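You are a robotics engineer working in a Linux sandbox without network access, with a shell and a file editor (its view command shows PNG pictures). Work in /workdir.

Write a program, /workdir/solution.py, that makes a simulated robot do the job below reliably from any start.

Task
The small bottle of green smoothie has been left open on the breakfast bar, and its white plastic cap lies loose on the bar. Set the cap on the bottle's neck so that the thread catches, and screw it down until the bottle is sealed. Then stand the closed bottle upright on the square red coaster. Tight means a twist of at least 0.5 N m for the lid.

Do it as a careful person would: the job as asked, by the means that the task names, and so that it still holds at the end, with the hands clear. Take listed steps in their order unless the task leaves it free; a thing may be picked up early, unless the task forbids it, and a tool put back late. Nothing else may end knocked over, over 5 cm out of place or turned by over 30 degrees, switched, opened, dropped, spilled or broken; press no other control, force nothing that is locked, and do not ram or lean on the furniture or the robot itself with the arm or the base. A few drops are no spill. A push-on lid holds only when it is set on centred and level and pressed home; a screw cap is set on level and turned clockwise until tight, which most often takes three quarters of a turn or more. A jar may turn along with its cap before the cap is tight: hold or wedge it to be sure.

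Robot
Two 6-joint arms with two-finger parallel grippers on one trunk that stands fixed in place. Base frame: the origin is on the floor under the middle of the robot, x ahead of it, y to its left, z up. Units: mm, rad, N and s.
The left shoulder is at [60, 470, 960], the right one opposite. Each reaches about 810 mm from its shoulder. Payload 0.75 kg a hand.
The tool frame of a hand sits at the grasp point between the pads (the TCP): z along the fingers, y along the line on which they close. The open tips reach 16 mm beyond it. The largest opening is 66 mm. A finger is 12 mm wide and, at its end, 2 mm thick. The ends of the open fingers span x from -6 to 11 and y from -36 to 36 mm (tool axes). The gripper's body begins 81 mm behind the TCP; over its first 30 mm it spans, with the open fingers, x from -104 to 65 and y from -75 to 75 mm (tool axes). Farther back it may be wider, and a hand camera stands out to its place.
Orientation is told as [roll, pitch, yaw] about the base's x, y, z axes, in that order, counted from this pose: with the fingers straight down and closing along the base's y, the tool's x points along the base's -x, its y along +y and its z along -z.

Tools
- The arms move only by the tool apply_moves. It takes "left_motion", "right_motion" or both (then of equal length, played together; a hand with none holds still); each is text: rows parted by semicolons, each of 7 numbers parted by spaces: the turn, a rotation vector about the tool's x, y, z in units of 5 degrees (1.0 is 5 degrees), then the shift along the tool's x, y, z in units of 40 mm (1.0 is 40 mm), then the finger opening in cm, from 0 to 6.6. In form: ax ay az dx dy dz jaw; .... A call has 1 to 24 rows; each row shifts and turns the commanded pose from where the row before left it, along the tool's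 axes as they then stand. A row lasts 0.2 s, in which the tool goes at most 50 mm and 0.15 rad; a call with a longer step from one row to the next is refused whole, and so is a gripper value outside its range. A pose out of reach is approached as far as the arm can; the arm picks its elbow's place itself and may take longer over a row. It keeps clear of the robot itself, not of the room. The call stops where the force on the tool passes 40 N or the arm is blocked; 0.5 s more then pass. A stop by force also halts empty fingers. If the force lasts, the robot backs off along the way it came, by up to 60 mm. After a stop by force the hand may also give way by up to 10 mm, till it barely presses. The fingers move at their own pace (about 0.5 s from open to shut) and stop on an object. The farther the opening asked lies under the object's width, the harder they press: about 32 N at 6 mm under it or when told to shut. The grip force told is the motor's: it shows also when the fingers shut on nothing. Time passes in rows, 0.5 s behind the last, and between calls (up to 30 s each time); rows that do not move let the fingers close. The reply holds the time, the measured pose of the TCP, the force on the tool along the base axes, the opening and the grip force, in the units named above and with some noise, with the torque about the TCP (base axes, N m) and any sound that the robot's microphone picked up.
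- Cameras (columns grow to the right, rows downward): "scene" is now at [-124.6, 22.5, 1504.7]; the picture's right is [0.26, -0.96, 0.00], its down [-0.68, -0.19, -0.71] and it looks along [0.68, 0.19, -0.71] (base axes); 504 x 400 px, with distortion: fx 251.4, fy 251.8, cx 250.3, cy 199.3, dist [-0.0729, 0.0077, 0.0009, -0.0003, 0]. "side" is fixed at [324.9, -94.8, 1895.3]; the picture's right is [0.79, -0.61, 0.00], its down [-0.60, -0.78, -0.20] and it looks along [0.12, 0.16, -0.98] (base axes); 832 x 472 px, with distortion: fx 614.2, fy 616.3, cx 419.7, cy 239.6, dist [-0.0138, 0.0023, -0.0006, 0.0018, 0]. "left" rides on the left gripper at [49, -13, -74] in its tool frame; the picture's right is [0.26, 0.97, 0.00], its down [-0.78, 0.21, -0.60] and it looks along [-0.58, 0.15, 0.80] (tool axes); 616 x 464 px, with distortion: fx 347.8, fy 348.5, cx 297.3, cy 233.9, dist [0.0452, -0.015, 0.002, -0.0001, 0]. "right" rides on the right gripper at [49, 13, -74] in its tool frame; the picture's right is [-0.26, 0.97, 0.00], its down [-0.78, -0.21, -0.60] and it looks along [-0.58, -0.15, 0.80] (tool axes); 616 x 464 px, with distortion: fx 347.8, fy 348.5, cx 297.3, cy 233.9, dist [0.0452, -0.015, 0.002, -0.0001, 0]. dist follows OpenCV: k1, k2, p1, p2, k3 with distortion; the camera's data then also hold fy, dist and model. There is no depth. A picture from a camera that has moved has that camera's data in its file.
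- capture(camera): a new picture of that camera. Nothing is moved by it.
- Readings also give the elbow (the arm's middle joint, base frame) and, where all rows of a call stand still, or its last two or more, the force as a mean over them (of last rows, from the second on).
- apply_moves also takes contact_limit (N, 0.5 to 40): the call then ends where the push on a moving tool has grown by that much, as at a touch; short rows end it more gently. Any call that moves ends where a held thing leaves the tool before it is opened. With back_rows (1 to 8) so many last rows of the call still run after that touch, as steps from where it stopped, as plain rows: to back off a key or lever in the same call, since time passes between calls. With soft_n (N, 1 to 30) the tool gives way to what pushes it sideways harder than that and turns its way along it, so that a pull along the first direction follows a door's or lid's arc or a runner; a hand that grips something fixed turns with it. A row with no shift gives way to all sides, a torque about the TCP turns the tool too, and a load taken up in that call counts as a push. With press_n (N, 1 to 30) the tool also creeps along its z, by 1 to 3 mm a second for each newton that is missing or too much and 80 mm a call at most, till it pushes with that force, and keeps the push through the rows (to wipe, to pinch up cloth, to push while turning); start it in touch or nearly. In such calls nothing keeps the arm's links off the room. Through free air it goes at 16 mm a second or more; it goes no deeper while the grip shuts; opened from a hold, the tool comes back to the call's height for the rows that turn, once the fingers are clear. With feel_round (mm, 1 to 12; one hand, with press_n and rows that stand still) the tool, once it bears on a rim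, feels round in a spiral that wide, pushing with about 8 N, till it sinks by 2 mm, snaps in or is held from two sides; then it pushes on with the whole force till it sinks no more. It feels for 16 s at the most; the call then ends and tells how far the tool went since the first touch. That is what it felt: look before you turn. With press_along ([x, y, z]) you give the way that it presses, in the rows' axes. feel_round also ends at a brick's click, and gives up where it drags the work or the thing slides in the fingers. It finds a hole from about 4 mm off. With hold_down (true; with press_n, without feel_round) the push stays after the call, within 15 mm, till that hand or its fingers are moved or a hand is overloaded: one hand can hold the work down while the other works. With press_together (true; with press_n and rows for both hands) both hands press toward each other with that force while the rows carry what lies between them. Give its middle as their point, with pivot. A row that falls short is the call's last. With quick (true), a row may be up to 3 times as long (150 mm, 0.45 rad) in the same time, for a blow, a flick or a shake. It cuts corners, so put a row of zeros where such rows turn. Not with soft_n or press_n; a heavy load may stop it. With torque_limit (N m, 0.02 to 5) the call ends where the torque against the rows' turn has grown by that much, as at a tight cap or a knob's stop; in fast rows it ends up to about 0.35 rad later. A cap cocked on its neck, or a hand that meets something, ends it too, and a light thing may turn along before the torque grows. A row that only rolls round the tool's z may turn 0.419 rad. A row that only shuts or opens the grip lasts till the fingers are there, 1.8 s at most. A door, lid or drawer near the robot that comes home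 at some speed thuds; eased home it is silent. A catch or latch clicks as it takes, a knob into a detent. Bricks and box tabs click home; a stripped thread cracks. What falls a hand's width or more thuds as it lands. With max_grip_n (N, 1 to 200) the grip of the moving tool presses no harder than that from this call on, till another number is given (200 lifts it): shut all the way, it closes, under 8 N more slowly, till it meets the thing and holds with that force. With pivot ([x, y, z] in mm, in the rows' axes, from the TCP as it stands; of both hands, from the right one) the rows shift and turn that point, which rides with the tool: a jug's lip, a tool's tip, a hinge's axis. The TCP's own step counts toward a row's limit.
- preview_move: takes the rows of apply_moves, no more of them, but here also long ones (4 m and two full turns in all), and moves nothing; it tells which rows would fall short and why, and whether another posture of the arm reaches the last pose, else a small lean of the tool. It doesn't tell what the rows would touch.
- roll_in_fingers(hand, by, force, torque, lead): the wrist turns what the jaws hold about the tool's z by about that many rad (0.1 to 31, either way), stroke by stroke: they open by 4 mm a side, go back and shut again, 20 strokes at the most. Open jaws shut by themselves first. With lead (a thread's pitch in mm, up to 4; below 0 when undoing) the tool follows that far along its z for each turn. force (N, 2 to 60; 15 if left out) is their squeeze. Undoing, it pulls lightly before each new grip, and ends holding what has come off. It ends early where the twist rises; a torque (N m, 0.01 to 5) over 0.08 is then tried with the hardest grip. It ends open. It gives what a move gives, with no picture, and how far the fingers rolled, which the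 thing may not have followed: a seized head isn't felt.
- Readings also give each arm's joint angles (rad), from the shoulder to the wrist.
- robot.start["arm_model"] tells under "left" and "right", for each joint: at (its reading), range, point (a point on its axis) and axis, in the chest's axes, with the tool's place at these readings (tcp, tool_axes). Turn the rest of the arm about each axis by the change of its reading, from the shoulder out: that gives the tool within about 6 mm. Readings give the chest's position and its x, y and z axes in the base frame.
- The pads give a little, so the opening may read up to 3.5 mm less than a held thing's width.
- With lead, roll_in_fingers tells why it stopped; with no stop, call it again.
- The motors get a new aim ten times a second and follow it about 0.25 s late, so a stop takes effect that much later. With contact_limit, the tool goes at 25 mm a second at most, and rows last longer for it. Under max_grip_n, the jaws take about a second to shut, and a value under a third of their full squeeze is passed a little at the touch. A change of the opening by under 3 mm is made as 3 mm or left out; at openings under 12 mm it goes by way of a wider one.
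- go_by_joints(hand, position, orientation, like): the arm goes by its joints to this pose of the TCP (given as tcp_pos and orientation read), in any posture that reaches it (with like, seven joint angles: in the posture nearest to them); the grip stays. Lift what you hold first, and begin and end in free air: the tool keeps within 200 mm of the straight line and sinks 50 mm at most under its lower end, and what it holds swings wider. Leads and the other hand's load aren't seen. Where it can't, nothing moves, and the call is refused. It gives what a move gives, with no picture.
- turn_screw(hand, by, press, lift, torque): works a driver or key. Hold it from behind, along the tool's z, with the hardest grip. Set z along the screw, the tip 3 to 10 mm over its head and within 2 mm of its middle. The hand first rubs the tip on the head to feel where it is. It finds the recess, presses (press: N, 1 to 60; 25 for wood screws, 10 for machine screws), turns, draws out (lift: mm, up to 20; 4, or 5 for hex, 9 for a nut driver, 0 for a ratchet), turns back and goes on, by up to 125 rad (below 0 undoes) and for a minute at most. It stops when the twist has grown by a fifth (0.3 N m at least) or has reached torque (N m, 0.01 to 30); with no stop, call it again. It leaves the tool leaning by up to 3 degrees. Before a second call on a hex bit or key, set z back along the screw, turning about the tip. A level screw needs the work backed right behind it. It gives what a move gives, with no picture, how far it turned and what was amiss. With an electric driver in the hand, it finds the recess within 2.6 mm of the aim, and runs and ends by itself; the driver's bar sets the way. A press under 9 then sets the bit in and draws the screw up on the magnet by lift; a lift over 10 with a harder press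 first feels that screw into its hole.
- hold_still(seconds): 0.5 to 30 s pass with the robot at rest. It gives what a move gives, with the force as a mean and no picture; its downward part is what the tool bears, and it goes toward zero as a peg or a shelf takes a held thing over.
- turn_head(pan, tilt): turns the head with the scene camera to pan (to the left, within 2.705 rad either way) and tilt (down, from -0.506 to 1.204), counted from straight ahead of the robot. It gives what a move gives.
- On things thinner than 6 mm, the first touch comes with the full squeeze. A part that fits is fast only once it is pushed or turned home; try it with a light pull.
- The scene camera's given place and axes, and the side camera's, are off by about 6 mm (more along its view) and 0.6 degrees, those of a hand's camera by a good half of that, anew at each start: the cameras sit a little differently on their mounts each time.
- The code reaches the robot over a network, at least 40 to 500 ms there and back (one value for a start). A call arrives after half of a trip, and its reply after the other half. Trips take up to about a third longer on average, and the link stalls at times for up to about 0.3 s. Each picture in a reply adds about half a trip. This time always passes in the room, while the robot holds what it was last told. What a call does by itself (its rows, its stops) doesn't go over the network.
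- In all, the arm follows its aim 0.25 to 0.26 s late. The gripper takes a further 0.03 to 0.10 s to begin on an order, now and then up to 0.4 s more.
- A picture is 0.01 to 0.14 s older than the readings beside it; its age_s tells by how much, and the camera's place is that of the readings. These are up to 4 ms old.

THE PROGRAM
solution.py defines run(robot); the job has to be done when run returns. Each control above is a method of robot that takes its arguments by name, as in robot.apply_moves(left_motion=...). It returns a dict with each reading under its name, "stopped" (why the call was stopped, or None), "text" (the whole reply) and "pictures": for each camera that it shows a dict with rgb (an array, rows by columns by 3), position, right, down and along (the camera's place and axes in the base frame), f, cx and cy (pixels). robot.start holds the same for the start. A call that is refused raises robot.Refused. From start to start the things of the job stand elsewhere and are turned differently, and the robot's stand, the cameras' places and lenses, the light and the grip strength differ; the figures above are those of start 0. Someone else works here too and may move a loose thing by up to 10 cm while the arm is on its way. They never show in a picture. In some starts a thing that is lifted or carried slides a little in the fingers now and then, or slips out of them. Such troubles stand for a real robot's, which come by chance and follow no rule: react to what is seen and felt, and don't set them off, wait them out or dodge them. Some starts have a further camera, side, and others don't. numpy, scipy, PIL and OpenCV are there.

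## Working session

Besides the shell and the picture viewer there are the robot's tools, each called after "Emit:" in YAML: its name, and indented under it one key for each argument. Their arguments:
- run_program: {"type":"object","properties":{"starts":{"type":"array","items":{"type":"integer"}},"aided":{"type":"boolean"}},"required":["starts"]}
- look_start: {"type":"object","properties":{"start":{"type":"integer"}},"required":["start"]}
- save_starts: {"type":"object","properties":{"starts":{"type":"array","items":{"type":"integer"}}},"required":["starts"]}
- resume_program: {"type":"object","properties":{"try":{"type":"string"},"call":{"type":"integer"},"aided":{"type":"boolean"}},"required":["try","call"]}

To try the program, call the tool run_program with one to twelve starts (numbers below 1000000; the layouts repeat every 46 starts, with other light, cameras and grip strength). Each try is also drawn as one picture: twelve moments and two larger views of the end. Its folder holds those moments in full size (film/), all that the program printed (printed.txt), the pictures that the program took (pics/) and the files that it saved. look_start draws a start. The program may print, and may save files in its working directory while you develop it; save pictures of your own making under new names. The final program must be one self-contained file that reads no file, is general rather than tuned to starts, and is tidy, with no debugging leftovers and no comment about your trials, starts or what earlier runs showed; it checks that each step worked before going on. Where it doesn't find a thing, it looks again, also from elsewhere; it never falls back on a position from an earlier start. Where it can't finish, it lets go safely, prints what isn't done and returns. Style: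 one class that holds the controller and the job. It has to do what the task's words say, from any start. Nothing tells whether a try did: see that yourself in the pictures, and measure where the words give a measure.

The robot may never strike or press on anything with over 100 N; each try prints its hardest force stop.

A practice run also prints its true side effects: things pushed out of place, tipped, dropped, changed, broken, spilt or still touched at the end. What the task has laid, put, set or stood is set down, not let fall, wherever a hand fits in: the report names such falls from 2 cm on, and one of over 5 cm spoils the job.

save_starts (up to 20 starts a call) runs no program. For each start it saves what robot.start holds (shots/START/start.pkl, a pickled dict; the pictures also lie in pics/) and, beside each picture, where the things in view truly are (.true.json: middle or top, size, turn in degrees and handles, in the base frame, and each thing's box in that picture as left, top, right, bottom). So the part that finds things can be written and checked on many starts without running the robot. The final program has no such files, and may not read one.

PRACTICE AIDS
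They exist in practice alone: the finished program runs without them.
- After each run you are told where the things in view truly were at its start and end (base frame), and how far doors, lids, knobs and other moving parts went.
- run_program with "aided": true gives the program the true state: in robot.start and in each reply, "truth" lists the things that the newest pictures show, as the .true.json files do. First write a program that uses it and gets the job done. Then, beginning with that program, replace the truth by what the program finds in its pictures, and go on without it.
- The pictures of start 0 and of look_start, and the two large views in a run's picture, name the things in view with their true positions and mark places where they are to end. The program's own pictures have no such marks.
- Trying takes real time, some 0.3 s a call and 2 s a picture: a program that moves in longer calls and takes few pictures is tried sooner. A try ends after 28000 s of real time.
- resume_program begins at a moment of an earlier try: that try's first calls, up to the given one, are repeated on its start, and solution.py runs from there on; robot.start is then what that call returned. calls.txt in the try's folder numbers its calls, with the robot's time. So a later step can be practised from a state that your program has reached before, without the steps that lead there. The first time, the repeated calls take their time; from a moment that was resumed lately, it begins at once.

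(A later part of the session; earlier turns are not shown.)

```bash
cd /workdir; cat src/10_core.py
```

```text
class CapJob:
    def __init__(self, robot):
        self.robot = robot
        self.state = robot.start
        self.random = np.random.default_rng(0)
        self.shoulder, self.links = {}, {}
        for hand in HANDS:
            model = robot.start["arm_model"][hand]
            points = np.array([model["point"][1], model["point"][3], model["point"][5], model["tcp"]])
            self.shoulder[hand] = points[0] + robot.start["chest position"]
            self.links[hand] = np.linalg.norm(np.diff(points, axis=0), axis=1)
        self.command = {hand: self.reading(hand) for hand in HANDS}
        self.jaw = {hand: OPEN for hand in HANDS}
        self.flaws = {hand: np.zeros(15) for hand in HANDS}
        self.bar = BAR_HEIGHT
        self.views = []
        self.pairs = []

    # ---------------------------------------------------------------- the arms' geometry

    def reading(self, hand):
        angles = self.state[hand + "_orientation"]
        return (np.array(self.state[hand + "_tcp_pos"], float),
                Rotation.from_euler("xyz", angles).as_matrix() @ FINGERS_DOWN)

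    def posture(self, hand, place, axes):
        """The elbow-up posture that reaches a tool frame, or each of many."""
        upper, fore, palm = self.links[hand]
        shoulder = self.shoulder[hand]
        fingers = axes[..., 2]
        wrist = place - palm * fingers
        span = np.linalg.norm(wrist - shoulder, axis=-1, keepdims=True)
        along = unit(wrist - shoulder)
        hinge = unit(np.cross(UP, along))
        foot = np.minimum((span ** 2 + upper ** 2 - fore ** 2) / (2 * span), upper)
        elbow = shoulder + foot * along + np.sqrt(upper ** 2 - foot ** 2) * np.cross(along, hinge)
        forearm = unit(wrist - elbow)
        knuckle = unit(np.cross(forearm, fingers))
        return SimpleNamespace(
            elbow=elbow, wrist=wrist, hinge=hinge, forearm=forearm, knuckle=knuckle,
            slack=upper + fore - span[..., 0],
            twist=np.arctan2(dot(np.cross(hinge, knuckle), forearm), dot(hinge, knuckle)),
            bend=np.arccos(np.clip(dot(forearm, fingers), -1, 1)),
            roll=np.arctan2(dot(np.cross(knuckle, axes[..., 1]), fingers), dot(knuckle, axes[..., 1])))

    def joint_lines(self, hand, place, axes):
        """Each joint's axis and a point on it, from the shoulder out."""
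        arm = self.posture(hand, place, axes)
        shoulder = self.shoulder[hand]
        return (np.array([UP, arm.hinge, arm.hinge, arm.forearm, arm.knuckle, axes[:, 2]]),
                np.array([shoulder, shoulder, arm.elbow, arm.wrist, arm.wrist, arm.wrist]))

    @staticmethod
    def distortion(flaws, lines):
        """The turn and shift that take a hand from where it is read to where it is."""
        spin, shift = np.eye(3), flaws[6:9].copy()
        for step, point in zip(turn(lines[0] * flaws[:6, None]), lines[1]):
            shift += spin @ (point - step @ point)
            spin = spin @ step
        return spin, shift

    def tool(self, hand):
        """The true place and axes of a hand's tool."""
        place, axes = self.reading(hand)
        spin, shift = self.distortion(self.flaws[hand], self.joint_lines(hand, place, axes))
        return spin @ place + shift, spin @ axes

    def as_read(self, hand, place, axes):
        """What the readings tell when the tool truly has this place and these axes."""
        read = place, axes
        for _ in range(6):
            spin, shift = self.distortion(self.flaws[hand], self.joint_lines(hand, *read))
            read = spin.T @ (place - shift), spin.T @ axes
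        return read

    # ---------------------------------------------------------------- moving

    def play(self, hand, frames, still=2, **options):
        """Commands a series of tool frames, one row each. Tells why it stopped, if it did."""
        rows = []
        place, axes = self.command[hand]
        for next_place, next_axes in frames:
            rows.append([*turn_of(axes.T @ next_axes) / np.radians(5), *axes.T @ (next_place - place) / 40])
            place, axes = next_place, next_axes
        rows += [[0.0] * 6] * still
        for first in range(0, len(rows), 24):
            text = ";".join(" ".join(f"{value:.5f}" for value in [*row, self.jaw[hand]])
                            for row in rows[first:first + 24])
            self.state = self.robot.apply_moves(**{hand + "_motion": text}, **options)
            if self.state["stopped"]:
                self.command[hand] = self.reading(hand)
                return self.state["stopped"]
        self.command[hand] = place, axes
        return None

    def steps(self, start, end, step):
        """Tool frames on the straight way between two, no farther apart than a row may go."""
        spin = turn_of(start[1].T @ end[1])
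        count = int(max(np.linalg.norm(end[0] - start[0]) / step, np.linalg.norm(spin) / 0.12)) + 1
        return [(start[0] + (end[0] - start[0]) * share, start[1] @ turn(spin * share))
                for share in np.arange(1, count + 1) / count]

    def follow(self, hand, poses, step=35.0):
        """Takes the hand through true poses, without waiting for it to settle on them."""
        frames = [self.command[hand]]
        for pose in poses:
            frames += self.steps(frames[-1], self.as_read(hand, pose[:3], axes_of(pose)), step)
        return self.play(hand, frames[1:])

    def settle(self, hand, place, axes, within=1.0, tries=8):
        """Leads the command past the joints' friction till the tool is truly there."""
        goal_place, goal_axes = self.as_read(hand, place, axes)
        for _ in range(tries):
            now_place, now_axes = self.reading(hand)
            shift, spin = goal_place - now_place, turn_of(goal_axes @ now_axes.T)
            if np.linalg.norm(shift) < within and np.linalg.norm(spin) < 0.008 * within:
                return True
            lead = np.clip(self.command[hand][0] + 0.7 * shift - goal_place, -22, 22)
            twist = np.clip(turn_of(turn(0.7 * spin) @ self.command[hand][1] @ goal_axes.T), -0.07, 0.07)
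            aim = goal_place + lead, turn(twist) @ goal_axes
            if self.play(hand, self.steps(self.command[hand], aim, 8.0)):
                return False
        return False

    def grip(self, hand, opening, **options):
        self.jaw[hand] = opening
        self.play(hand, [], still=4, **options)
        return self.state[hand + "_opening"]

    # ---------------------------------------------------------------- pictures and calibration

    def look(self, camera, learn=True):
        """Takes a picture. A hand's picture also refines the calibration."""
        picture = self.robot.capture(camera=camera)["pictures"][camera]
        return self.make_view(camera, picture, learn)

    def make_view(self, camera, picture, learn):
        axes = np.array([picture["right"], picture["down"], picture["along"]], float).T
        view = SimpleNamespace(
            camera=camera, rgb=np.asarray(picture["rgb"], np.float32),
            place=np.array(picture["position"], float), axes=Rotation.from_matrix(axes).as_matrix(),
            lens=np.array([[picture["f"], 0, picture["cx"]],
                           [0, picture.get("fy", picture["f"]), picture["cy"]], [0, 0, 1]], float),
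            dist=np.array(picture.get("dist", np.zeros(5)), float),
            fingers=np.zeros(picture["rgb"].shape[:2], bool))
        if camera in HANDS:
            place, axes = self.reading(camera)
            view.read = view.place, view.axes
            view.fingers = self.finger_mask(view, place, axes)
            view.lines = self.joint_lines(camera, place, axes)
            view.place, view.axes = self.camera_pose(view, self.flaws[camera])
            if learn:
                self.learn_from(view)
        return view

    def camera_pose(self, view, flaws):
        spin, shift = self.distortion(flaws, view.lines)
        place, axes = view.read
        return spin @ (place + axes @ flaws[9:12]) + shift, spin @ axes @ turn(flaws[12:15])

    def stone_marks(self, view):
        """Distinct spots of the bar's pattern, found in the picture as seen from straight above."""
        corner = view.place[:2] + 200 * unit(view.axes[:2, 2]) - 300
        x, y = np.meshgrid(corner[0] + np.arange(600), corner[1] + np.arange(600))
        points = np.stack([x, y, np.full_like(x, self.bar)], -1)
        pixels = project(view, points)
        usable = sample(self.stone(view).astype(np.float32), pixels) > 0.5
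        usable &= unit(view.place - points)[..., 2] > 0.25
        shade = cv2.GaussianBlur(np.log(sample(view.rgb[..., 0], pixels) + 8), (0, 0), 1.0)
        shade -= cv2.GaussianBlur(shade, (0, 0), 10)
        shade /= np.sqrt(cv2.GaussianBlur(shade * shade, (0, 0), 12) + 0.004)
        spots, looks = cv2.SIFT_create(1500, contrastThreshold=0.03).detectAndCompute(
            np.clip(128 + 55 * shade, 0, 255).astype(np.uint8),
            cv2.erode(usable.astype(np.uint8), np.ones((11, 11), np.uint8)))
        if len(spots) < 20:
            return None
        places = np.array([[*(corner + spot.pt), self.bar] for spot in spots])
        offsets = view.place - places
        blur = np.hypot(0.2, 0.3 * dot(offsets, offsets) / (view.lens[0, 0] * offsets[:, 2]))
        return SimpleNamespace(places=places, rays=rays(view, project(view, places)), looks=looks, blur=blur)

    def learn_from(self, view):
        """Pairs the view's marks with those of earlier views and fits the arms' flaws anew."""
        view.marks = marks = self.stone_marks(view)
        if marks is None:
            return
        middle = marks.places.mean(axis=0)
        nearest = sorted(range(len(self.views)),
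                         key=lambda index: np.linalg.norm(self.views[index].marks.places.mean(axis=0) - middle))
        found = False
        for index in [index for hand in HANDS for index in [i for i in nearest if self.views[i].camera == hand][:5]]:
            other = self.views[index].marks
            matches = np.array([(best.queryIdx, best.trainIdx)
                                for best, second in cv2.BFMatcher().knnMatch(marks.looks, other.looks, k=2)
                                if best.distance < 0.8 * second.distance], int).reshape(-1, 2)
            gaps = np.linalg.norm(marks.places[matches[:, 0]] - other.places[matches[:, 1]], axis=1)
            matches = matches[gaps < 120]
            if len(matches) < 15:
                continue
            _, agree = cv2.findHomography(marks.places[matches[:, 0], :2], other.places[matches[:, 1], :2],
                                          cv2.RANSAC, 1.5)
            if agree is None or agree.sum() < 15:
                continue
            mine, theirs = self.random.permutation(matches[agree.ravel() > 0])[:50].T
            self.pairs.append(np.c_[np.full(len(mine), len(self.views)), np.full(len(mine), index),
                                    marks.rays[mine], other.rays[theirs],
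                                    np.hypot(marks.blur[mine], other.blur[theirs])])
            found = True
        self.views.append(view)
        if found:
            self.fit_flaws()

    def fit_flaws(self):
        """Fits joint offsets, the arms' and cameras' mounts and the bar's height to all paired marks."""
        pairs = np.concatenate(self.pairs)
        spread = np.r_[np.tile([0.02, 0.01, 0.01, 0.05, 0.05, 0.05, 3, 3, 3, 3, 3, 5, 0.006, 0.006, 0.006], 2), 10]
        centre = np.r_[np.zeros(30), BAR_HEIGHT]

        def unpack(scaled):
            values = centre + scaled * spread
            return {"left": values[:15], "right": values[15:30]}, values[30]

        def misfit(scaled):
            flaws, bar = unpack(scaled)
            poses = [self.camera_pose(view, flaws[view.camera]) for view in self.views]
            places, axes = np.array([pose[0] for pose in poses]), np.array([pose[1] for pose in poses])
            spots = []
            for index, ways in ((pairs[:, 0].astype(int), pairs[:, 2:5]), (pairs[:, 1].astype(int), pairs[:, 5:8])):
                ways = np.einsum("nij,nj->ni", axes[index], ways)
                spots.append(places[index, :2] + ways[:, :2] * ((bar - places[index, 2]) / ways[:, 2])[:, None])
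            gaps = (spots[0] - spots[1]) / pairs[:, 8:]
            gaps /= (1 + dot(gaps, gaps) / 4)[:, None] ** 0.25
            return np.r_[0.3 * gaps.ravel(), scaled]

        guess = (np.r_[self.flaws["left"], self.flaws["right"], self.bar] - centre) / spread
        self.flaws, self.bar = unpack(least_squares(misfit, guess, method="lm", ftol=1e-4, max_nfev=600).x)
        for view in self.views:
            view.place, view.axes = self.camera_pose(view, self.flaws[view.camera])

    def finger_mask(self, view, place, axes):
        """Where a hand's own fingers may be in its picture."""
        mask = np.zeros(view.rgb.shape[:2], np.uint8)
        half = self.state[view.camera + "_opening"] / 2
        for side in (-1, 1):
            corners = np.array([(x, side * (half + y), z)
                                for z, xs, ys in ((19, (-9, 12), (-4, 7)), (-35, (-20, 24), (-5, 27)),
                                                  (-60, (-25, 30), (-5, 27)))
                                for x in xs for y in ys])
            pixels = np.clip(project(view, place + corners @ axes.T), -3000, 3000)
            cv2.fillConvexPoly(mask, cv2.convexHull(pixels.astype(np.int32)), 1)
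        return mask > 0

    def stone(self, view):
        """Where a picture shows the bar's mottled stone."""
        red, green, blue = cv2.split(cv2.GaussianBlur(view.rgb, (0, 0), 1.0))
        dull = (np.maximum(np.maximum(red, green), blue) < 170) & (green < 1.1 * red + 10) & (red < 2 * green + 10)
        dull &= green < 1.5 * blue + 12
        return dull & ~view.fingers
```

```bash
cd /workdir; cat src/20_see.py; cat dev.py; cat lib.py; cat t3.py; cat tab.py; cat mont.py
```

```text
    # ---------------------------------------------------------------- finding things

    @staticmethod
    def whiteness(view):
        return view.rgb.min(axis=2) / 255

    @staticmethod
    def limeness(view):
        red, green, blue = cv2.split(view.rgb)
        lime = np.minimum(green - blue, np.minimum(5 * (green - 1.02 * red), 4 * (red - 0.55 * green)))
        return np.clip(lime / (green + 25), 0, 0.5) * 2

    @staticmethod
    def redness(view):
        red, green, blue = cv2.split(view.rgb)
        return np.clip(np.minimum(red - 1.35 * green, 4 * (blue - 0.6 * green)) / (red + 25), 0, 0.4) * 2.5

    def fit_outline(self, view, shade, shape, guess, spread, reaches=(10, 5, 2.5)):
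        """Fits a convex shape to the edges round a bright area of `shade`.

        Returns the shape's parameters and the share of its outline that lies on an edge.
        """
        shade = cv2.GaussianBlur(shade.astype(np.float32), (0, 0), 0.8)
        height, width = shade.shape
        values, share = np.array(guess, float), 0.0
        for reach in reaches:
            pixels = project(view, shape(values))
            hull = cv2.convexHull(pixels.astype(np.float32), returnPoints=False).ravel()
            after = np.roll(hull, -1)
            walked = np.r_[0, np.cumsum(np.linalg.norm(pixels[after] - pixels[hull], axis=1))]
            stops = np.interp(np.linspace(0, walked[-1], 120, endpoint=False), walked, np.arange(len(walked)))
            first, second, part = hull[stops.astype(int)], after[stops.astype(int)], (stops % 1)[:, None]
            spots = pixels[first] * (1 - part) + pixels[second] * part
            normals = unit((pixels[second] - pixels[first])[:, ::-1] * [1, -1])
            normals *= np.sign(dot(normals, spots - spots.mean(axis=0)))[:, None]
            offsets = np.arange(-reach - 1.5, reach + 1.6, 0.25)
            profiles = sample(shade, spots[:, None] + offsets[:, None] * normals[:, None])
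            drops = profiles[:, :-12] - profiles[:, 12:]
            best = np.argmax(drops * (1 - 0.3 * (offsets[6:-6] / reach) ** 2), axis=1)
            clear = (spots.min(axis=1) > reach) & (spots < [width - reach, height - reach]).all(axis=1)
            clear &= sample(view.fingers.astype(np.float32), spots[None])[0] < 0.5
            used = clear & (drops.max(axis=1) > 0.08)
            if used.sum() < 15:
                return values, 0.0
            edges = dot(spots, normals) + offsets[6:-6][best]

            def gaps(trial):
                moved = project(view, shape(trial))
                return (dot(moved[first] * (1 - part) + moved[second] * part, normals) - edges)[used]

            values = least_squares(lambda trial: np.r_[gaps(trial), 3 * (trial - guess) / spread], values,
                                   loss="cauchy", f_scale=reach / 4, x_scale=spread).x
            share = np.sum(np.abs(gaps(values)) < 1.5) / 120
            view.dbg = (spots + normals * offsets[6:-6][best][:, None])[used], project(view, shape(values))
        return values, share


import pickle
np.set_printoptions(precision=2,suppress=True,linewidth=190)
class Dev(CapJob):
    def __init__(s,robot): s.log=[]; s.nd=0; super().__init__(robot)
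    def make_view(s,camera,picture,learn):
        s.log.append(dict(cam=camera,pic=picture,learn=learn,read={k:v for k,v in s.state.items() if k not in('pictures','text')}))
        return super().make_view(camera,picture,learn)
    def save(s):
        pickle.dump(s.log,open('log.pkl','wb')); pickle.dump((s.flaws,s.bar,s.command,s.jaw),open('cal.pkl','wb'))
    def rep(s,h,tag=''):
        p,R=s.tool(h); st=s.state
        print('%5.1f'%st['time_s'],tag,h,p,'z',R[:,2],'lead',s.command[h][0]-s.reading(h)[0],'F',st[h+'_contact_force'],'M',st[h+'_moment'],'open',st[h+'_opening'],st[h+'_gripper_force'],st['stopped'] or '')
    def draw(s,v,name):
        im=cv2.resize(v.rgb[...,::-1].astype(np.uint8),None,fx=2,fy=2,interpolation=cv2.INTER_CUBIC)
        if hasattr(v,'dbg'):
            cv2.polylines(im,[cv2.convexHull(np.round((v.dbg[1]*2+.5)*16).astype(np.int32))],True,(255,0,255),1,shift=4)
            for p in v.dbg[0]: cv2.circle(im,tuple(np.round(p*2+.5).astype(int)),1,(0,0,255),-1)
        s.nd+=1; cv2.imwrite('d%02d_%s.png'%(s.nd,name),im)
    def go(s,h,pose,within=None):
        pose=np.r_[pose[:3],np.radians(pose[3:])]; s.follow(h,[pose])
        if within: return s.settle(h,pose[:3],axes_of(pose),within)
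    def creep(s,h,a,b,step=6,within=1.2):
        n=int(np.ceil(np.linalg.norm(np.subtract(b,a)[:3])/step))
        for k in range(1,n+1):
            p=np.array(a)+(np.subtract(b,a))*k/n; t0=s.state['time_s']; ok=s.settle(h,p[:3],axes_of(np.r_[p[:3],np.radians(p[3:])]),within,3 if k<n else 8); s.rep(h,'creep %s %s'%(ok,s.tool(h)[0]-p[:3]))
def resume(robot,folder,start,cal=None):
    st=pickle.load(open(f'/workdir/shots/{start}/start.pkl','rb'))
    class W:
        def __getattr__(s,k): return getattr(robot,k)
    w=W(); w.start={**st,**robot.start}
    j=Dev(w)
    j.flaws,j.bar,j.command,j.jaw=pickle.load(open(f'/workdir/runs/{folder}/cal.pkl','rb'))
    j.command={h:j.reading(h) for h in HANDS}
    return j
def truth(j,cam='left'):
    c=j.robot.capture(camera=cam); T=c['truth']; T=T['things'] if isinstance(T,dict) else T
    print('   truth',[{k:v for k,v in t.items() if k not in('box','size','name')} for t in T if t['name'] in('lid','smoothie bottle')])
import glob,pickle,sys,time
src=''.join(open(f).read() for f in sorted(glob.glob('/workdir/src/*.py')))
exec(compile(src,'merged','exec'))
np.set_printoptions(precision=2,suppress=True,linewidth=190)
class Fake:
    Refused=Exception
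    def __init__(s,n): s.start=pickle.load(open(f'/workdir/shots/{n}/start.pkl','rb'))
from lib import *
from mont import mont
def stone(view,bar=915.):
    x,y=np.meshgrid(np.arange(150,1100,2.5),np.arange(-800,600,2.5),indexing='ij')
    P=np.stack([x,y,np.full_like(x,bar)],-1); px=project(view,P)
    seen=(sample((~view.fingers).astype(np.float32),px)>0.99)&(unit(view.place-P)[...,2]>0.3)
    rgb=sample(cv2.GaussianBlur(view.rgb,(0,0),0.7 if view.camera in HANDS else 0.4),px)
    r,g,b=cv2.split(cv2.GaussianBlur(rgb,(0,0),0.7))
    sh=np.log(r+10); band=np.abs(cv2.GaussianBlur(sh,(0,0),1)-cv2.GaussianBlur(sh,(0,0),3))
    mott=cv2.medianBlur(np.clip(band*1000,0,255).astype(np.uint8),11)
    dull=(np.maximum(np.maximum(r,g),b)<165)&(g<1.12*r+8)&(r<1.6*g+8)&(g<1.45*b+8)&(b<1.25*r+10)
    m=(seen&dull&(mott>14)).astype(np.uint8)
    m=cv2.morphologyEx(m,cv2.MORPH_CLOSE,np.ones((3,3),np.uint8)); m=cv2.morphologyEx(m,cv2.MORPH_OPEN,np.ones((7,7),np.uint8))
    im=rgb[...,::-1].astype(np.uint8); im[m>0,1]=im[m>0,1]//2+110; im[~seen]//=3
    return im[::-1,::-1]
ims=[]
for n in (1,5,7,9,12,24,8,21):
    F=Fake(n); j=CapJob(F); ims.append(stone(j.make_view('scene',F.start['pictures']['scene'],False)))
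for n,c in ((1,'left'),(8,'right'),(15,'left'),(16,'right')):
    F=Fake(n); j=CapJob(F); ims.append(stone(j.make_view(c,F.start['pictures'][c],False)))
mont(ims,'tmp/m.png',3)
import pickle,json,glob,os
for i in sorted(int(d) for d in os.listdir('shots')):
    s=pickle.load(open(f'shots/{i}/start.pkl','rb'))
    th={}
    for f in glob.glob(f'shots/{i}/pics/*.true.json'):
        for t in json.load(open(f))['things']: th[t['name']]=t
    g=lambda n:(th[n]['centre'],th[n].get('size'),th[n].get('yaw'),th[n].get('tilt')) if n in th else None
    print(i,list(s['pictures']),s['left_tcp_pos'],s['right_tcp_pos'],s['head pan, tilt'],s['chest position'])
    for n in th:
        if 'size' in th[n]: print('    ',n,g(n))
import sys,cv2,numpy as np
def mont(files,out,cols=3,w=None,labels=True):
    ims=[]
    for f in files:
        im=cv2.imread(f) if isinstance(f,str) else f
        if w: im=cv2.resize(im,(w,int(im.shape[0]*w/im.shape[1])),interpolation=cv2.INTER_AREA if w<im.shape[1] else cv2.INTER_CUBIC)
        if labels and isinstance(f,str):
            im=im.copy(); cv2.putText(im,f[-38:],(3,12),0,0.42,(0,255,255),1)
        ims.append(im)
    H=max(i.shape[0] for i in ims);W=max(i.shape[1] for i in ims)
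    rows=(len(ims)+cols-1)//cols
    M=np.zeros((rows*H,cols*W,3),np.uint8)
    for k,i in enumerate(ims):
        M[k//cols*H:k//cols*H+i.shape[0],k%cols*W:k%cols*W+i.shape[1]]=i
    cv2.imwrite(out,M)
if __name__=='__main__':
    mont(sys.argv[4:],sys.argv[1],int(sys.argv[2]),int(sys.argv[3]) or None)
```

```bash
cd /workdir; cat exp.py; ls runs runs/*| head -120; nproc; free -g; python3 tab.py | head -60
```

```text
def run(robot):
    j=resume(robot,'008_start0',0)
    try: job(j)
    finally: j.save()
def yaw(j,h):
    R=j.reading(h)[1]; return np.degrees(np.arctan2(R[1,1],R[0,1]))
def tr(j):
    c=j.robot.capture(camera='left'); T=c['truth']; T=T['things'] if isinstance(T,dict) else T
    return [(t['yaw'],t['tilt']) for t in T if t['name'] in('lid','smoothie bottle')]
def job(j):
    j.jaw['left']=0;j.jaw['right']=0
    for d in [0.15]+[0.04]*16+[-0.04]*14:
        p,R=j.command['left']
        j.play('left',[(p,R@turn([0,0,d]))],still=1)
        print(d,'cmd %.1f hand %.1f holder %.1f'%(np.degrees(np.arctan2(j.command['left'][1][1,1],j.command['left'][1][0,1])),yaw(j,'left'),yaw(j,'right')),j.state['left_moment'][2],j.state['right_moment'][2],tr(j),j.state['stopped'],[l for l in j.state['text'].split('\n') if not l.startswith(('left','right','chest','head','time'))])
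runs:
003_start0
004_start0
005_start0
006_start0
007_start0
008_start0
009_start0
010_start0
011_start0

runs/003_start0:
calls.txt
film
film.png
pics
printed.txt
solution.py

runs/004_start0:
calls.txt
film
film.png
pics
printed.txt
solution.py

runs/005_start0:
E.pkl
calls.txt
film
film.png
log.pkl
pics
printed.txt
solution.py

runs/006_start0:
cal.pkl
calls.txt
d01_bottle.png
d02_bottle.png
d03_bottle.png
d04_bottle.png
d05_bottle.png
d06_bottle.png
d07_bottle.png
film
film.png
log.pkl
pics
printed.txt
solution.py

runs/007_start0:
cal.pkl
calls.txt
d01_cap.png
d02_cap.png
d03_cap.png
d04_cap.png
d05_held.png
d06_held.png
d07_bottle.png
d08_ring.png
d09_held.png
d10_bottle.png
d11_ring.png
d12_held.png
d13_bottle.png
d14_ring.png
film
film.png
log.pkl
pics
printed.txt
solution.py

runs/008_start0:
cal.pkl
calls.txt
d01_held.png
d02_bottle.png
d03_ring.png
d04_held.png
d05_bottle.png
d06_ring.png
d07_held.png
d08_bottle.png
d09_ring.png
d10_held.png
d11_bottle.png
d12_ring.png
d13_held.png
d14_bottle.png
d15_ring.png
film
film.png
log.pkl
pics
printed.txt
solution.py

runs/009_start0:
cal.pkl
calls.txt
film
film.png
log.pkl
pics
printed.txt
solution.py

runs/010_start0:
cal.pkl
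calls.txt
film
film.png
log.pkl
pics
2
               total        used        free      shared  buff/cache   available
Mem:               3           0           3           0           0           3
Swap:              0           0           0
0 ['scene', 'right', 'left', 'side'] [273.9, 97.1, 1169.0] [262.2, -124.1, 1169.8] [0.267, 0.787] [-0.0, -0.0, 959.9]
     smoothie bottle ([438.0, -52.0, 989.0], [56.0, 56.0, 148.0], -144.0, 0)
     coaster ([653.0, 87.0, 918.0], [90.0, 90.0, 6.0], -14.0, 0)
     lid ([480.0, 110.0, 922.0], [41.0, 41.0, 15.0], 180.0, 0)
     spray bottle ([420.0, -400.0, 1050.0], [111.0, 58.0, 270.0], -150.0, 0)
     date labeler ([540.0, -203.0, 940.0], [120.0, 135.0, 50.0], 180.0, 0)
1 ['scene', 'right', 'left', 'side'] [306.2, 179.1, 1170.3] [300.6, -470.1, 1158.4] [-0.141, 0.62] [0.0, 0.0, 959.9]
     smoothie bottle ([533.0, 102.0, 989.0], [56.0, 56.0, 148.0], 106.0, 0)
     coaster ([564.0, 6.0, 918.0], [90.0, 90.0, 6.0], 88.0, 0)
     spray bottle ([370.0, -350.0, 1050.0], [111.0, 58.0, 270.0], -150.0, 0)
     lid ([430.0, 160.0, 922.0], [41.0, 41.0, 15.0], -180.0, 0)
     dish brush ([430.0, -600.0, 935.0], [250.0, 50.0, 39.0], -100.0, 0)
     date labeler ([490.0, -153.0, 940.0], [120.0, 135.0, 50.0], -180.0, 0)
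2 ['scene', 'right', 'left', 'side'] [300.5, 470.1, 1167.8] [263.5, -121.5, 1169.4] [-0.239, 0.63] [0.1, 0.1, 960.0]
     smoothie bottle ([529.0, -86.0, 989.0], [56.0, 56.0, 148.0], -158.0, 0)
     coaster ([596.0, 26.0, 918.0], [90.0, 90.0, 6.0], -116.0, 0)
     lid ([430.0, 60.0, 922.0], [41.0, 41.0, 15.0], 180.0, 0)
     date labeler ([490.0, -253.0, 940.0], [120.0, 135.0, 50.0], 180.0, 0)
     spray bottle ([370.0, -450.0, 1050.0], [111.0, 58.0, 270.0], -150.0, 0)
3 ['scene', 'right', 'left', 'side'] [301.0, 469.9, 1166.8] [280.3, -217.6, 1170.2] [-0.323, 0.855] [0.2, -0.2, 960.0]
     smoothie bottle ([555.0, -140.0, 989.0], [56.0, 56.0, 148.0], 25.0, 0)
     coaster ([666.0, -84.0, 918.0], [90.0, 90.0, 6.0], 147.0, 0)
     lid ([430.0, -40.0, 922.0], [41.0, 41.0, 15.0], 180.0, 0)
     date labeler ([490.0, -353.0, 940.0], [120.0, 135.0, 50.0], 180.0, 0)
     spray bottle ([370.0, -550.0, 1050.0], [111.0, 58.0, 270.0], -150.0, 0)
4 ['scene', 'right', 'left', 'side'] [303.8, 183.0, 1169.9] [300.2, -470.4, 1158.7] [0.037, 0.531] [-0.2, 0.2, 960.0]
     smoothie bottle ([464.0, -26.0, 989.0], [56.0, 56.0, 148.0], -39.0, 0)
     coaster ([671.0, 109.0, 918.0], [90.0, 90.0, 6.0], 112.0, 0)
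     spray bottle ([420.0, -400.0, 1050.0], [111.0, 58.0, 270.0], -150.0, 0)
     lid ([480.0, 110.0, 922.0], [41.0, 41.0, 15.0], -180.0, 0)
     dish brush ([480.0, -650.0, 935.0], [250.0, 50.0, 39.0], -100.0, 0)
     date labeler ([540.0, -203.0, 940.0], [120.0, 135.0, 50.0], -180.0, 0)
5 ['scene', 'right', 'left', 'side'] [306.7, 284.9, 1170.7] [300.6, -470.1, 1158.2] [0.36, 0.744] [0.1, -0.2, 960.0]
     smoothie bottle ([467.0, 99.0, 989.0], [56.0, 56.0, 148.0], -20.0, 0)
     coaster ([611.0, 199.0, 918.0], [90.0, 90.0, 6.0], -152.0, 0)
     spray bottle ([420.0, -300.0, 1050.0], [111.0, 58.0, 270.0], -150.0, 0)
     dish brush ([480.0, -550.0, 935.0], [250.0, 50.0, 39.0], -100.0, 0)
     lid ([480.0, 210.0, 922.0], [41.0, 41.0, 15.0], -180.0, 0)
6 ['scene', 'right', 'left', 'side'] [300.4, 469.8, 1165.4] [265.9, -115.8, 1169.6] [-0.316, 0.744] [-0.0, 0.1, 959.9]
     smoothie bottle ([520.0, -80.0, 989.0], [56.0, 56.0, 148.0], 54.0, 0)
     coaster ([691.0, -72.0, 918.0], [90.0, 90.0, 6.0], 174.0, 0)
     lid ([530.0, 60.0, 922.0], [41.0, 41.0, 15.0], 180.0, 0)
     spray bottle ([470.0, -450.0, 1050.0], [111.0, 58.0, 270.0], -150.0, 0)
     date labeler ([590.0, -253.0, 940.0], [120.0, 135.0, 50.0], 180.0, 0)
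7 ['scene', 'right', 'left', 'side'] [267.6, 113.5, 1169.4] [300.8, -470.5, 1158.4] [0.091, 0.618] [0.0, 0.1, 959.9]
     smoothie bottle ([384.0, 19.0, 989.0], [56.0, 56.0, 148.0], -114.0, 0)
     coaster ([602.0, -3.0, 918.0], [90.0, 90.0, 6.0], 111.0, 0)
     spray bottle ([370.0, -350.0, 1050.0], [111.0, 58.0, 270.0], -150.0, 0)
     lid ([430.0, 160.0, 922.0], [41.0, 41.0, 15.0], -180.0, 0)
     dish brush ([430.0, -600.0, 935.0], [250.0, 50.0, 39.0], -100.0, 0)
     date labeler ([490.0, -153.0, 940.0], [120.0, 135.0, 50.0], -180.0, 0)
8 ['scene', 'right', 'left', 'side'] [300.5, 470.1, 1168.1] [284.3, -212.1, 1170.5] [-0.515, 0.719] [0.0, -0.0, 959.9]
     smoothie bottle ([475.0, -224.0, 989.0], [56.0, 56.0, 148.0], 43.0, 0)
     coaster ([683.0, -151.0, 918.0], [90.0, 90.0, 6.0], 20.0, 0)
     lid ([430.0, -40.0, 922.0], [41.0, 41.0, 15.0], 180.0, 0)
     date labeler ([490.0, -353.0, 940.0], [120.0, 135.0, 50.0], 180.0, 0)
     spray bottle ([370.0, -550.0, 1050.0], [111.0, 58.0, 270.0], -150.0, 0)
9 ['scene', 'right', 'left', 'side'] [300.5, 470.1, 1169.5] [236.9, -675.2, 1165.6] [-0.075, 0.691] [-0.0, -0.1, 960.0]
     smoothie bottle ([466.0, -125.0, 989.0], [56.0, 56.0, 148.0], 138.0, 0)
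     coaster ([593.0, 43.0, 918.0], [90.0, 90.0, 6.0], -141.0, 0)
```

```bash
cd /workdir; python3 mont.py tmp/m.png 3 640 shots/1/pics/000_scene.png shots/1/pics/000_side.png shots/1/pics/000_left.png shots/7/pics/000_scene.png shots/7/pics/000_side.png shots/7/pics/000_right.png shots/12/pics/000_scene.png shots/12/pics/000_side.png shots/12/pics/000_right.png
```

```text
(no output)
```

View /workdir/tmp/m.png

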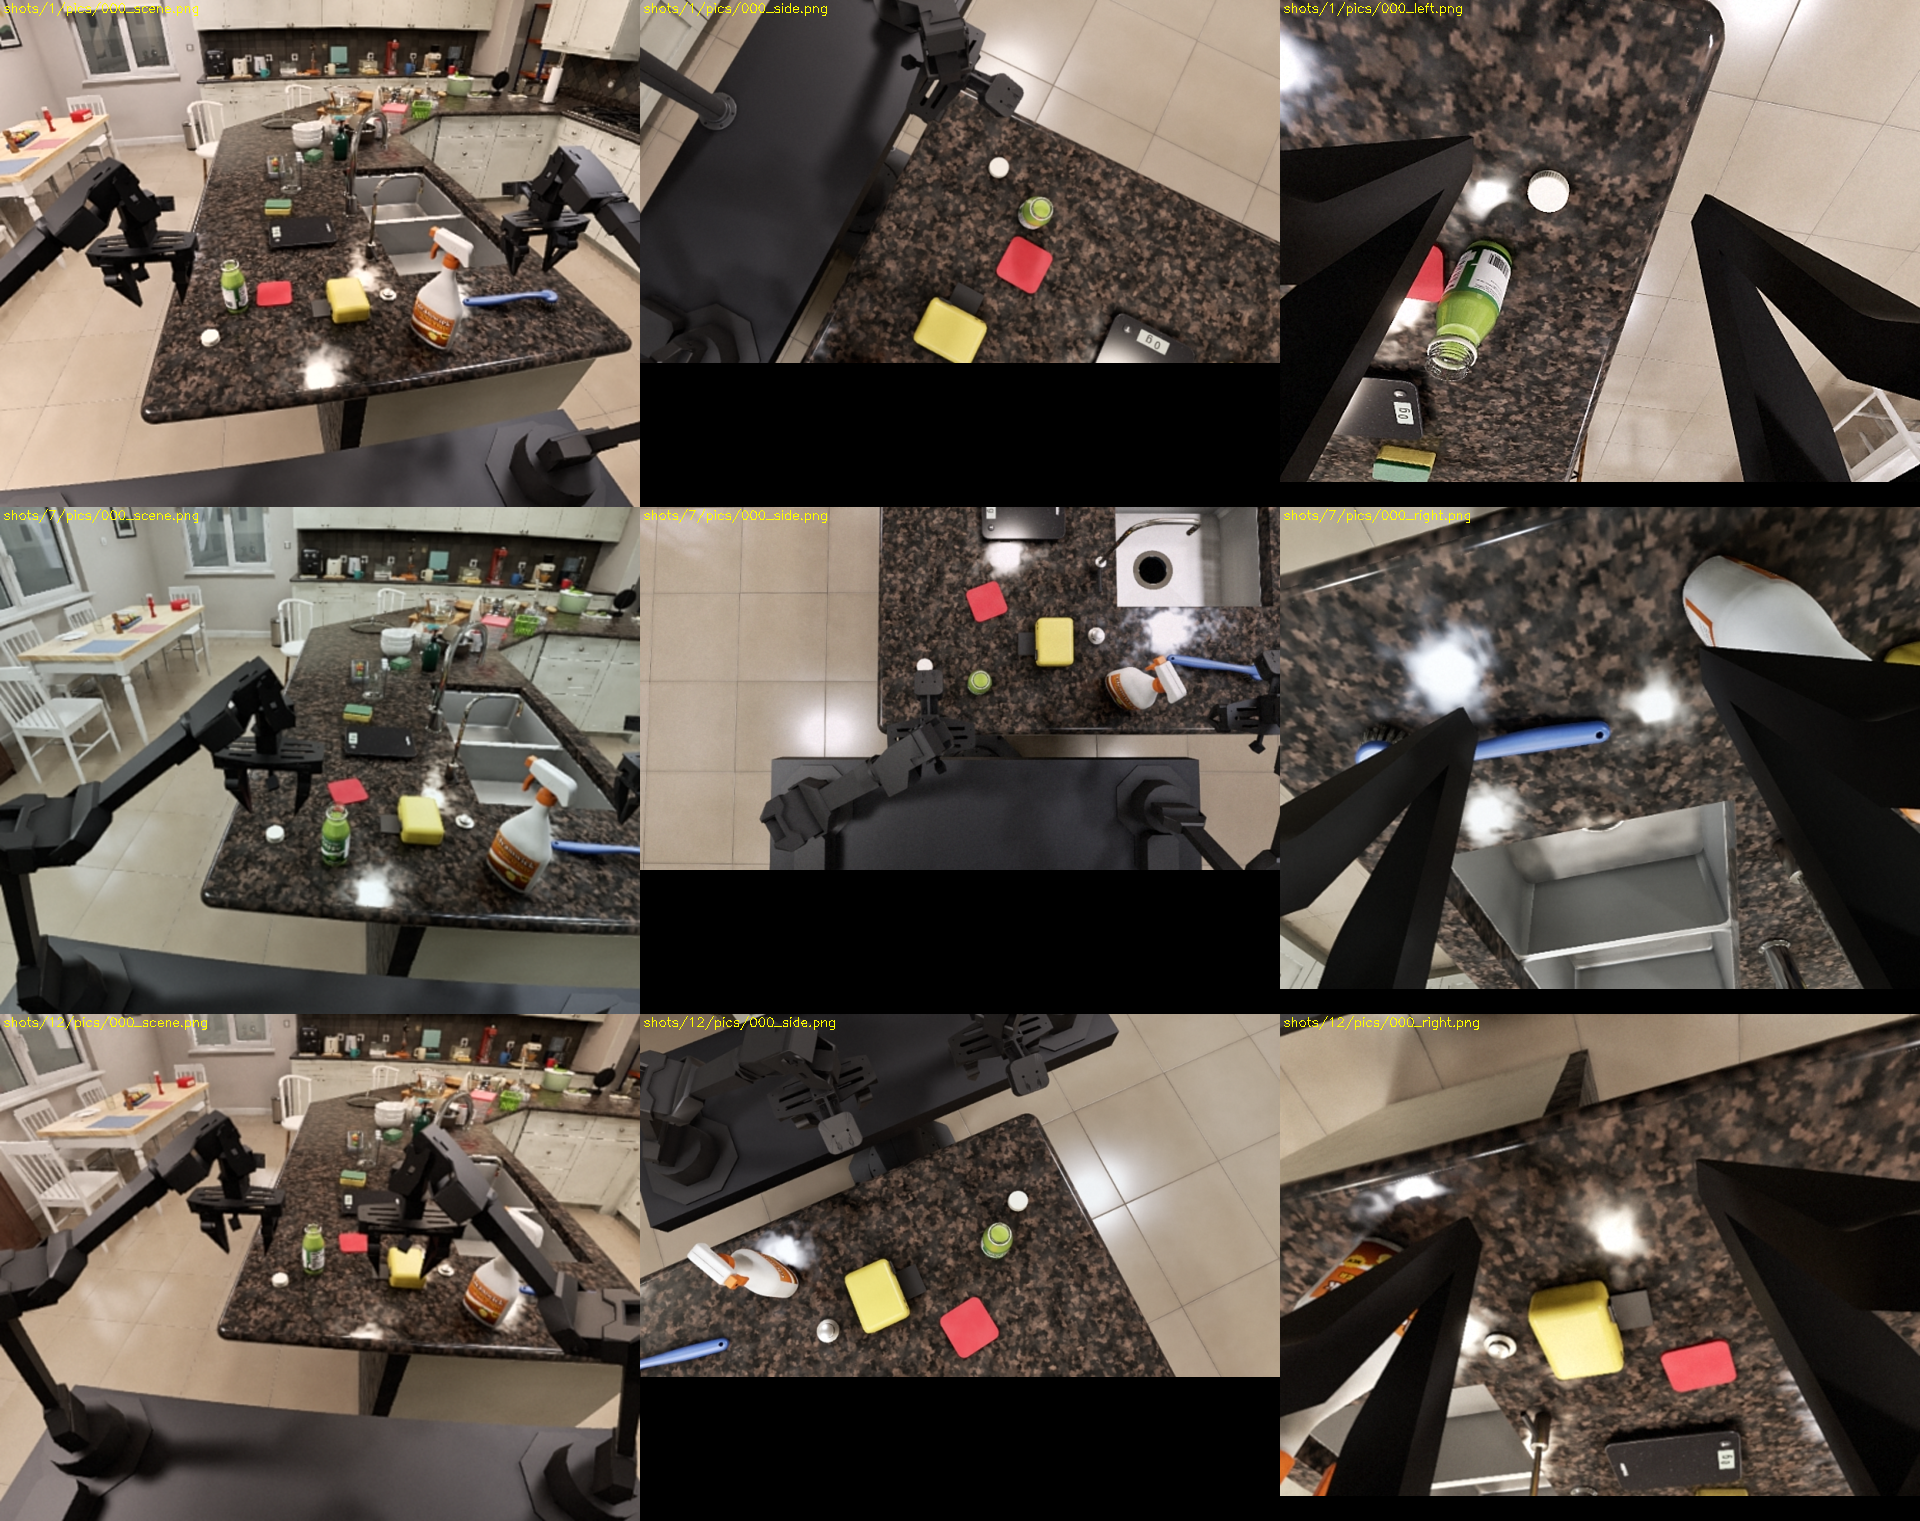

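```bash
cd /workdir; cat > tab2.py <<'E'
import pickle,json,glob,os
def things(i):
    th={}
    for f in glob.glob(f'/workdir/shots/{i}/pics/*.true.json'):
        for t in json.load(open(f))['things']: th[t['name']]=t
    return th
if __name__=='__main__':
  for i in sorted(int(d) for d in os.listdir('shots')):
    s=pickle.load(open(f'shots/{i}/start.pkl','rb')); th=things(i)
    g=lambda n:tuple(int(v) for v in th[n]['centre'][:2]) if n in th else None
    print(i,'cap',g('lid'),'bot',g('smoothie bottle'),'coa',g('coaster'),'lab',g('date labeler'),'spr',g('spray bottle'),'L',[int(v) for v in s['left_tcp_pos']],'R',[int(v) for v in s['right_tcp_pos']])
  print(s['arm_model']); print(s.keys()); print(sorted(set(k for i in range(30) for k in things(i))))
E
python3 tab2.py; cat runs/008_start0/solution.py | sed -n '/^def job/,$p'; cat runs/006_start0/solution.py | sed -n '/^def job/,$p'; cat runs/007_start0/solution.py | sed -n '/^def job/,$p'
```

```text
0 cap (480, 110) bot (438, -52) coa (653, 87) lab (540, -203) spr (420, -400) L [273, 97, 1169] R [262, -124, 1169]
1 cap (430, 160) bot (533, 102) coa (564, 6) lab (490, -153) spr (370, -350) L [306, 179, 1170] R [300, -470, 1158]
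2 cap (430, 60) bot (529, -86) coa (596, 26) lab (490, -253) spr (370, -450) L [300, 470, 1167] R [263, -121, 1169]
3 cap (430, -40) bot (555, -140) coa (666, -84) lab (490, -353) spr (370, -550) L [301, 469, 1166] R [280, -217, 1170]
4 cap (480, 110) bot (464, -26) coa (671, 109) lab (540, -203) spr (420, -400) L [303, 183, 1169] R [300, -470, 1158]
5 cap (480, 210) bot (467, 99) coa (611, 199) lab None spr (420, -300) L [306, 284, 1170] R [300, -470, 1158]
6 cap (530, 60) bot (520, -80) coa (691, -72) lab (590, -253) spr (470, -450) L [300, 469, 1165] R [265, -115, 1169]
7 cap (430, 160) bot (384, 19) coa (602, -3) lab (490, -153) spr (370, -350) L [267, 113, 1169] R [300, -470, 1158]
8 cap (430, -40) bot (475, -224) coa (683, -151) lab (490, -353) spr (370, -550) L [300, 470, 1168] R [284, -212, 1170]
9 cap None bot (466, -125) coa (593, 43) lab None spr (370, -450) L [300, 470, 1169] R [236, -675, 1165]
10 cap (430, 60) bot (431, -86) coa (595, 81) lab (490, -253) spr (370, -450) L [262, 124, 1169] R [272, -102, 1168]
11 cap (430, 210) bot (397, 20) coa (549, 58) lab (490, -103) spr (370, -300) L [306, 177, 1170] R [300, -470, 1158]
12 cap (480, 160) bot (543, 77) coa (667, -37) lab (540, -153) spr (420, -350) L [309, 173, 1169] R [275, -90, 1168]
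13 cap (430, 210) bot (454, 82) coa (621, 63) lab None spr (370, -300) L [274, 224, 1194] R [300, -469, 1158]
14 cap (430, 160) bot (496, -23) coa (531, 125) lab (490, -153) spr (370, -350) L [296, 194, 1170] R [300, -470, 1158]
15 cap (430, 160) bot (445, -35) coa (618, 50) lab (490, -153) spr (370, -350) L [270, 106, 1169] R [270, -105, 1169]
16 cap (430, 60) bot (425, -64) coa (615, 100) lab (490, -253) spr (370, -450) L [270, 107, 1169] R [257, -135, 1170]
17 cap (430, 160) bot (409, 30) coa (572, 176) lab (490, -153) spr (370, -350) L [306, 177, 1169] R [300, -470, 1158]
18 cap (480, 110) bot (441, 28) coa (618, 10) lab (540, -203) spr (420, -400) L [255, 138, 1170] R [300, -469, 1158]
19 cap (430, 210) bot (412, 74) coa (546, 119) lab None spr (370, -300) L [274, 224, 1170] R [301, -470, 1158]
20 cap (430, 60) bot (411, -59) coa (578, 31) lab (490, -253) spr (370, -450) L [300, 470, 1165] R [264, -118, 1170]
21 cap (430, 210) bot (446, 106) coa (599, 235) lab None spr (370, -300) L [282, 213, 1170] R [300, -470, 1158]
22 cap (480, 110) bot (438, 36) coa (591, 1) lab (540, -203) spr (420, -400) L [267, 112, 1169] R [300, -470, 1158]
23 cap (430, 60) bot (422, -10) coa (582, -5) lab (490, -253) spr (370, -450) L [267, 113, 1169] R [274, -93, 1169]
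24 cap (430, 210) bot (511, 82) coa (526, 276) lab None spr (370, -300) L [306, 285, 1170] R [300, -470, 1158]
25 cap (430, 110) bot (528, -65) coa (579, 60) lab (490, -203) spr (370, -400) L [300, 470, 1167] R [265, -115, 1169]
26 cap (430, -40) bot (477, -129) coa (635, -114) lab (490, -353) spr (370, -550) L [300, 469, 1166] R [293, -198, 1170]
27 cap (430, 160) bot (417, 81) coa (611, 13) lab (490, -153) spr (370, -350) L [307, 177, 1170] R [300, -469, 1158]
28 cap (430, 60) bot (430, -88) coa (535, 25) lab (490, -253) spr (370, -450) L [274, 96, 1169] R [259, -128, 1169]
29 cap (430, 60) bot (418, -27) coa (607, -50) lab (490, -253) spr (370, -450) L [265, 118, 1169] R [256, -134, 1170]
{'left': {'at': [1.04144, 0.29409, 0.0, 0.79238, 0.00244, 2.0663, 1.04022], 'range': [[-3.05433, 3.05433], [-1.81514, 1.22173], [0.0, 0.0], [0.03491, 3.10669], [-3.05433, 3.05433], [-1.8326, 2.19911], [-3.05433, 3.05433]], 'point': [[60.0, 470.0, -48.0], [60.0, 470.0, 0.0], [60.0, 470.0, 0.0], [132.7, 345.7, 269.9], [222.1, 193.0, 363.0], [266.7, 116.6, 409.5], [266.0, 117.5, 304.8]], 'axis': [[0.0, 0.0, -1.0], [0.8632, 0.5049, 0.0], [0.0, 0.0, 0.0], [0.8632, 0.5049, 0.0], [-0.4469, 0.7639, -0.4656], [0.8637, 0.504, -0.0021], [0.0075, -0.0086, 0.9999]], 'slides': [False, False, False, False, False, False, False], 'tcp': [265.3, 118.3, 209.8], 'tool_axes': [[-1.0, 0.0017, 0.0067], [0.0017, 1.0, 0.0086], [-0.0067, 0.0086, -0.9999]]}, 'right': {'at': [1.04039, 0.2049, 0.0, 0.9252, -0.00157, 2.02144, 1.03917], 'range': [[-3.05433, 3.05433], [-1.81514, 1.22173], [0.0, 0.0], [0.03491, 3.10669], [-3.05433, 3.05433], [-1.8326, 2.19911], [-3.05433, 3.05433]], 'point': [[60.0, -470.0, -48.1], [60.0, -470.0, 0.0], [60.0, -470.0, 0.0], [120.4, -367.0, 281.6], [211.9, -211.0, 366.9], [257.6, -133.0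, 409.6], [257.2, -133.9, 304.8]], 'axis': [[0.0, 0.0, 1.0], [-0.8626, 0.5058, 0.0], [0.0, 0.0, 0.0], [-0.8626, 0.5058, 0.0], [0.4575, 0.7802, 0.4266], [-0.8623, 0.5064, -0.0014], [-0.0038, -0.0092, -1.0]], 'slides': [False, False, False, False, False, False, False], 'tcp': [256.9, -134.8, 209.8], 'tool_axes': [[-1.0, 0.0001, 0.003], [0.0001, 1.0, -0.0092], [-0.003, -0.0092, -1.0]]}}
dict_keys(['stopped', 'text', 'time_s', 'left_tcp_pos', 'left_orientation', 'left_contact_force', 'left_moment', 'left_opening', 'left_gripper_force', 'left_joint angles', 'left_elbow', 'right_tcp_pos', 'right_orientation', 'right_contact_force', 'right_moment', 'right_opening', 'right_gripper_force', 'right_joint angles', 'right_elbow', 'chest position', 'chest axes', 'head pan, tilt', 'pictures', 'arm_model'])
['coaster', 'date labeler', 'dish brush', 'disposer button', 'filter faucet lever', 'lid', 'print button', 'smoothie bottle', 'spray bottle', 'spray bottle trigger']
def job(j):
    w=j.tool('right')[0][:2]
    j.go('left',[460,170,1040,0,0,0]);j.go('left',[420,220,1080,0,0,0]);j.go('left',[360,200,1115,-20,0,0])
    for off,z in([-60,25],200),([-45,20],185),([-25,10],185),([0,0],200),([0,0],182):
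        j.go('left',[*(w+off),j.bar+z,-20,0,0],2); v=j.look('left',False); held(j,v)
        b,sh=j.fit_outline(v,j.limeness(v),lambda x:solid(JUICE_SHAPE,np.r_[x,j.bar]),w,np.array([10,10.]),(12,6,3,2.5)); print('bottle',b,sh); j.draw(v,'bottle')
        b,sh=j.fit_outline(v,j.whiteness(v),lambda x:solid(RING_SHAPE,np.r_[x,j.bar]),w,np.array([10,10.]),(12,6,3,2.5)); print('ring',b,sh); j.draw(v,'ring')
        j.rep('left')
    j.play('left',[])
def job(j):
    j.go('right',[250,-300,1150,40,10,0])
    for p in ([350,170,1110,-45,5,0],[370,160,1100,-45,10,50],[370,130,1110,-45,10,-50],[400,140,1100,-15,35,0]):
        j.go('left',p); j.look('left')
    j.go('left',[330,280,1120,-30,10,0])
    for p in ([330,-170,1110,45,5,0],[350,-150,1100,45,10,50],[340,-140,1110,45,10,-50],[380,-150,1100,70,35,0]):
        j.go('right',p); v=j.look('right')
    for h in HANDS: print(h,np.degrees(j.flaws[h][:6]),j.flaws[h][6:12],np.degrees(j.flaws[h][12:]),j.bar)
    b=np.array([438.,-52])
    def bottle(v,b):
        b,sh=j.fit_outline(v,j.limeness(v),lambda x:solid(JUICE_SHAPE,np.r_[x,j.bar]),b,np.array([10,10.]),(16,8,4,2.5)); print('bottle',b,sh); j.draw(v,'bottle'); return b
    b=bottle(v,b)
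    hd=np.radians(75); u=np.array([np.cos(hd),np.sin(hd)])
    j.go('right',[*(b-100*u),j.bar+110,75,55,0]); v=j.look('right'); b=bottle(v,b)
    j.go('right',[*(b-60*u),j.bar+62,75,73,0],1.5); j.rep('right'); v=j.look('right',False); b=bottle(v,b)
    j.creep('right',[*(b-60*u),j.bar+62,75,73,0],[*b,j.bar+62,75,73,0],10)
    v=j.look('right',False); bottle(v,b)
    j.grip('right',0); j.rep('right','grip'); v=j.look('right',False); bottle(v,b)
    j.go('right',[*b,j.bar+85,75,73,0],2); j.rep('right','lift');v=j.look('right',False); bottle(v,b)
    w=np.array([370,110.])
    j.go('right',[*w,j.bar+85,90,73,0],2); j.rep('right','carried')
    j.creep('right',[*w,j.bar+85,90,73,0],[*w,j.bar+61,90,73,0],6)
    v=j.look('right',False); bottle(v,w); j.look('side'); j.look('scene')
def job(j):
    c=np.array([480.,108]); hd=-40
    def cap(v,c):
        c,sh=j.fit_outline(v,j.whiteness(v),lambda x:solid(CAP_SHAPE,np.r_[x,j.bar]),c,np.array([10,10.]),(16,8,4,2.5)); print('cap',c,sh); j.draw(v,'cap'); return c
    j.go('left',[440,230,1120,-30,0,0])
    j.go('left',[470,140,1060,0,0,0]); c=cap(j.look('left',False),c)
    j.go('left',[*c,j.bar+55,0,0,0],1.5); c=cap(j.look('left',False),c)
    j.creep('left',[*c,j.bar+55,0,0,0],[*c,j.bar+19,0,0,0],9); c=cap(j.look('left',False),c)
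    j.grip('left',0,max_grip_n=15); j.rep('left','grip'); c=cap(j.look('left',False),c)
    j.go('left',[*c,j.bar+100,0,0,0]); j.rep('left')
    def held(v):
        p,R=j.tool('left')
        x,sh=j.fit_outline(v,j.whiteness(v),lambda x:solid(CAP_SHAPE,p+R@x[:3],R@unit(np.r_[x[3:],-1])),np.array([0,0,19,0,0.]),np.array([3,1,3,.05,.02]),(12,6,3,2)); print('held',x,np.degrees(x[3:]),sh); j.draw(v,'held'); return x
    x=held(j.look('left',False))
    w=j.tool('right')[0][:2]
    j.go('left',[*c,j.bar+200,0,0,0])
    for off in([-45,20],[-25,25],[0,0]):
        j.go('left',[*(w+off),j.bar+200,-20,0,0],2); v=j.look('left',False); held(v)
        b,sh=j.fit_outline(v,j.limeness(v),lambda x:solid(JUICE_SHAPE,np.r_[x,j.bar]),w,np.array([10,10.]),(12,6,3,2.5)); print('bottle',b,sh); j.draw(v,'bottle')
        b,sh=j.fit_outline(v,j.whiteness(v),lambda x:solid(RING_SHAPE,np.r_[x,j.bar]),w,np.array([10,10.]),(12,6,3,2.5)); print('ring',b,sh); j.draw(v,'ring')
    j.rep('left')
    j.play('left',[])
```

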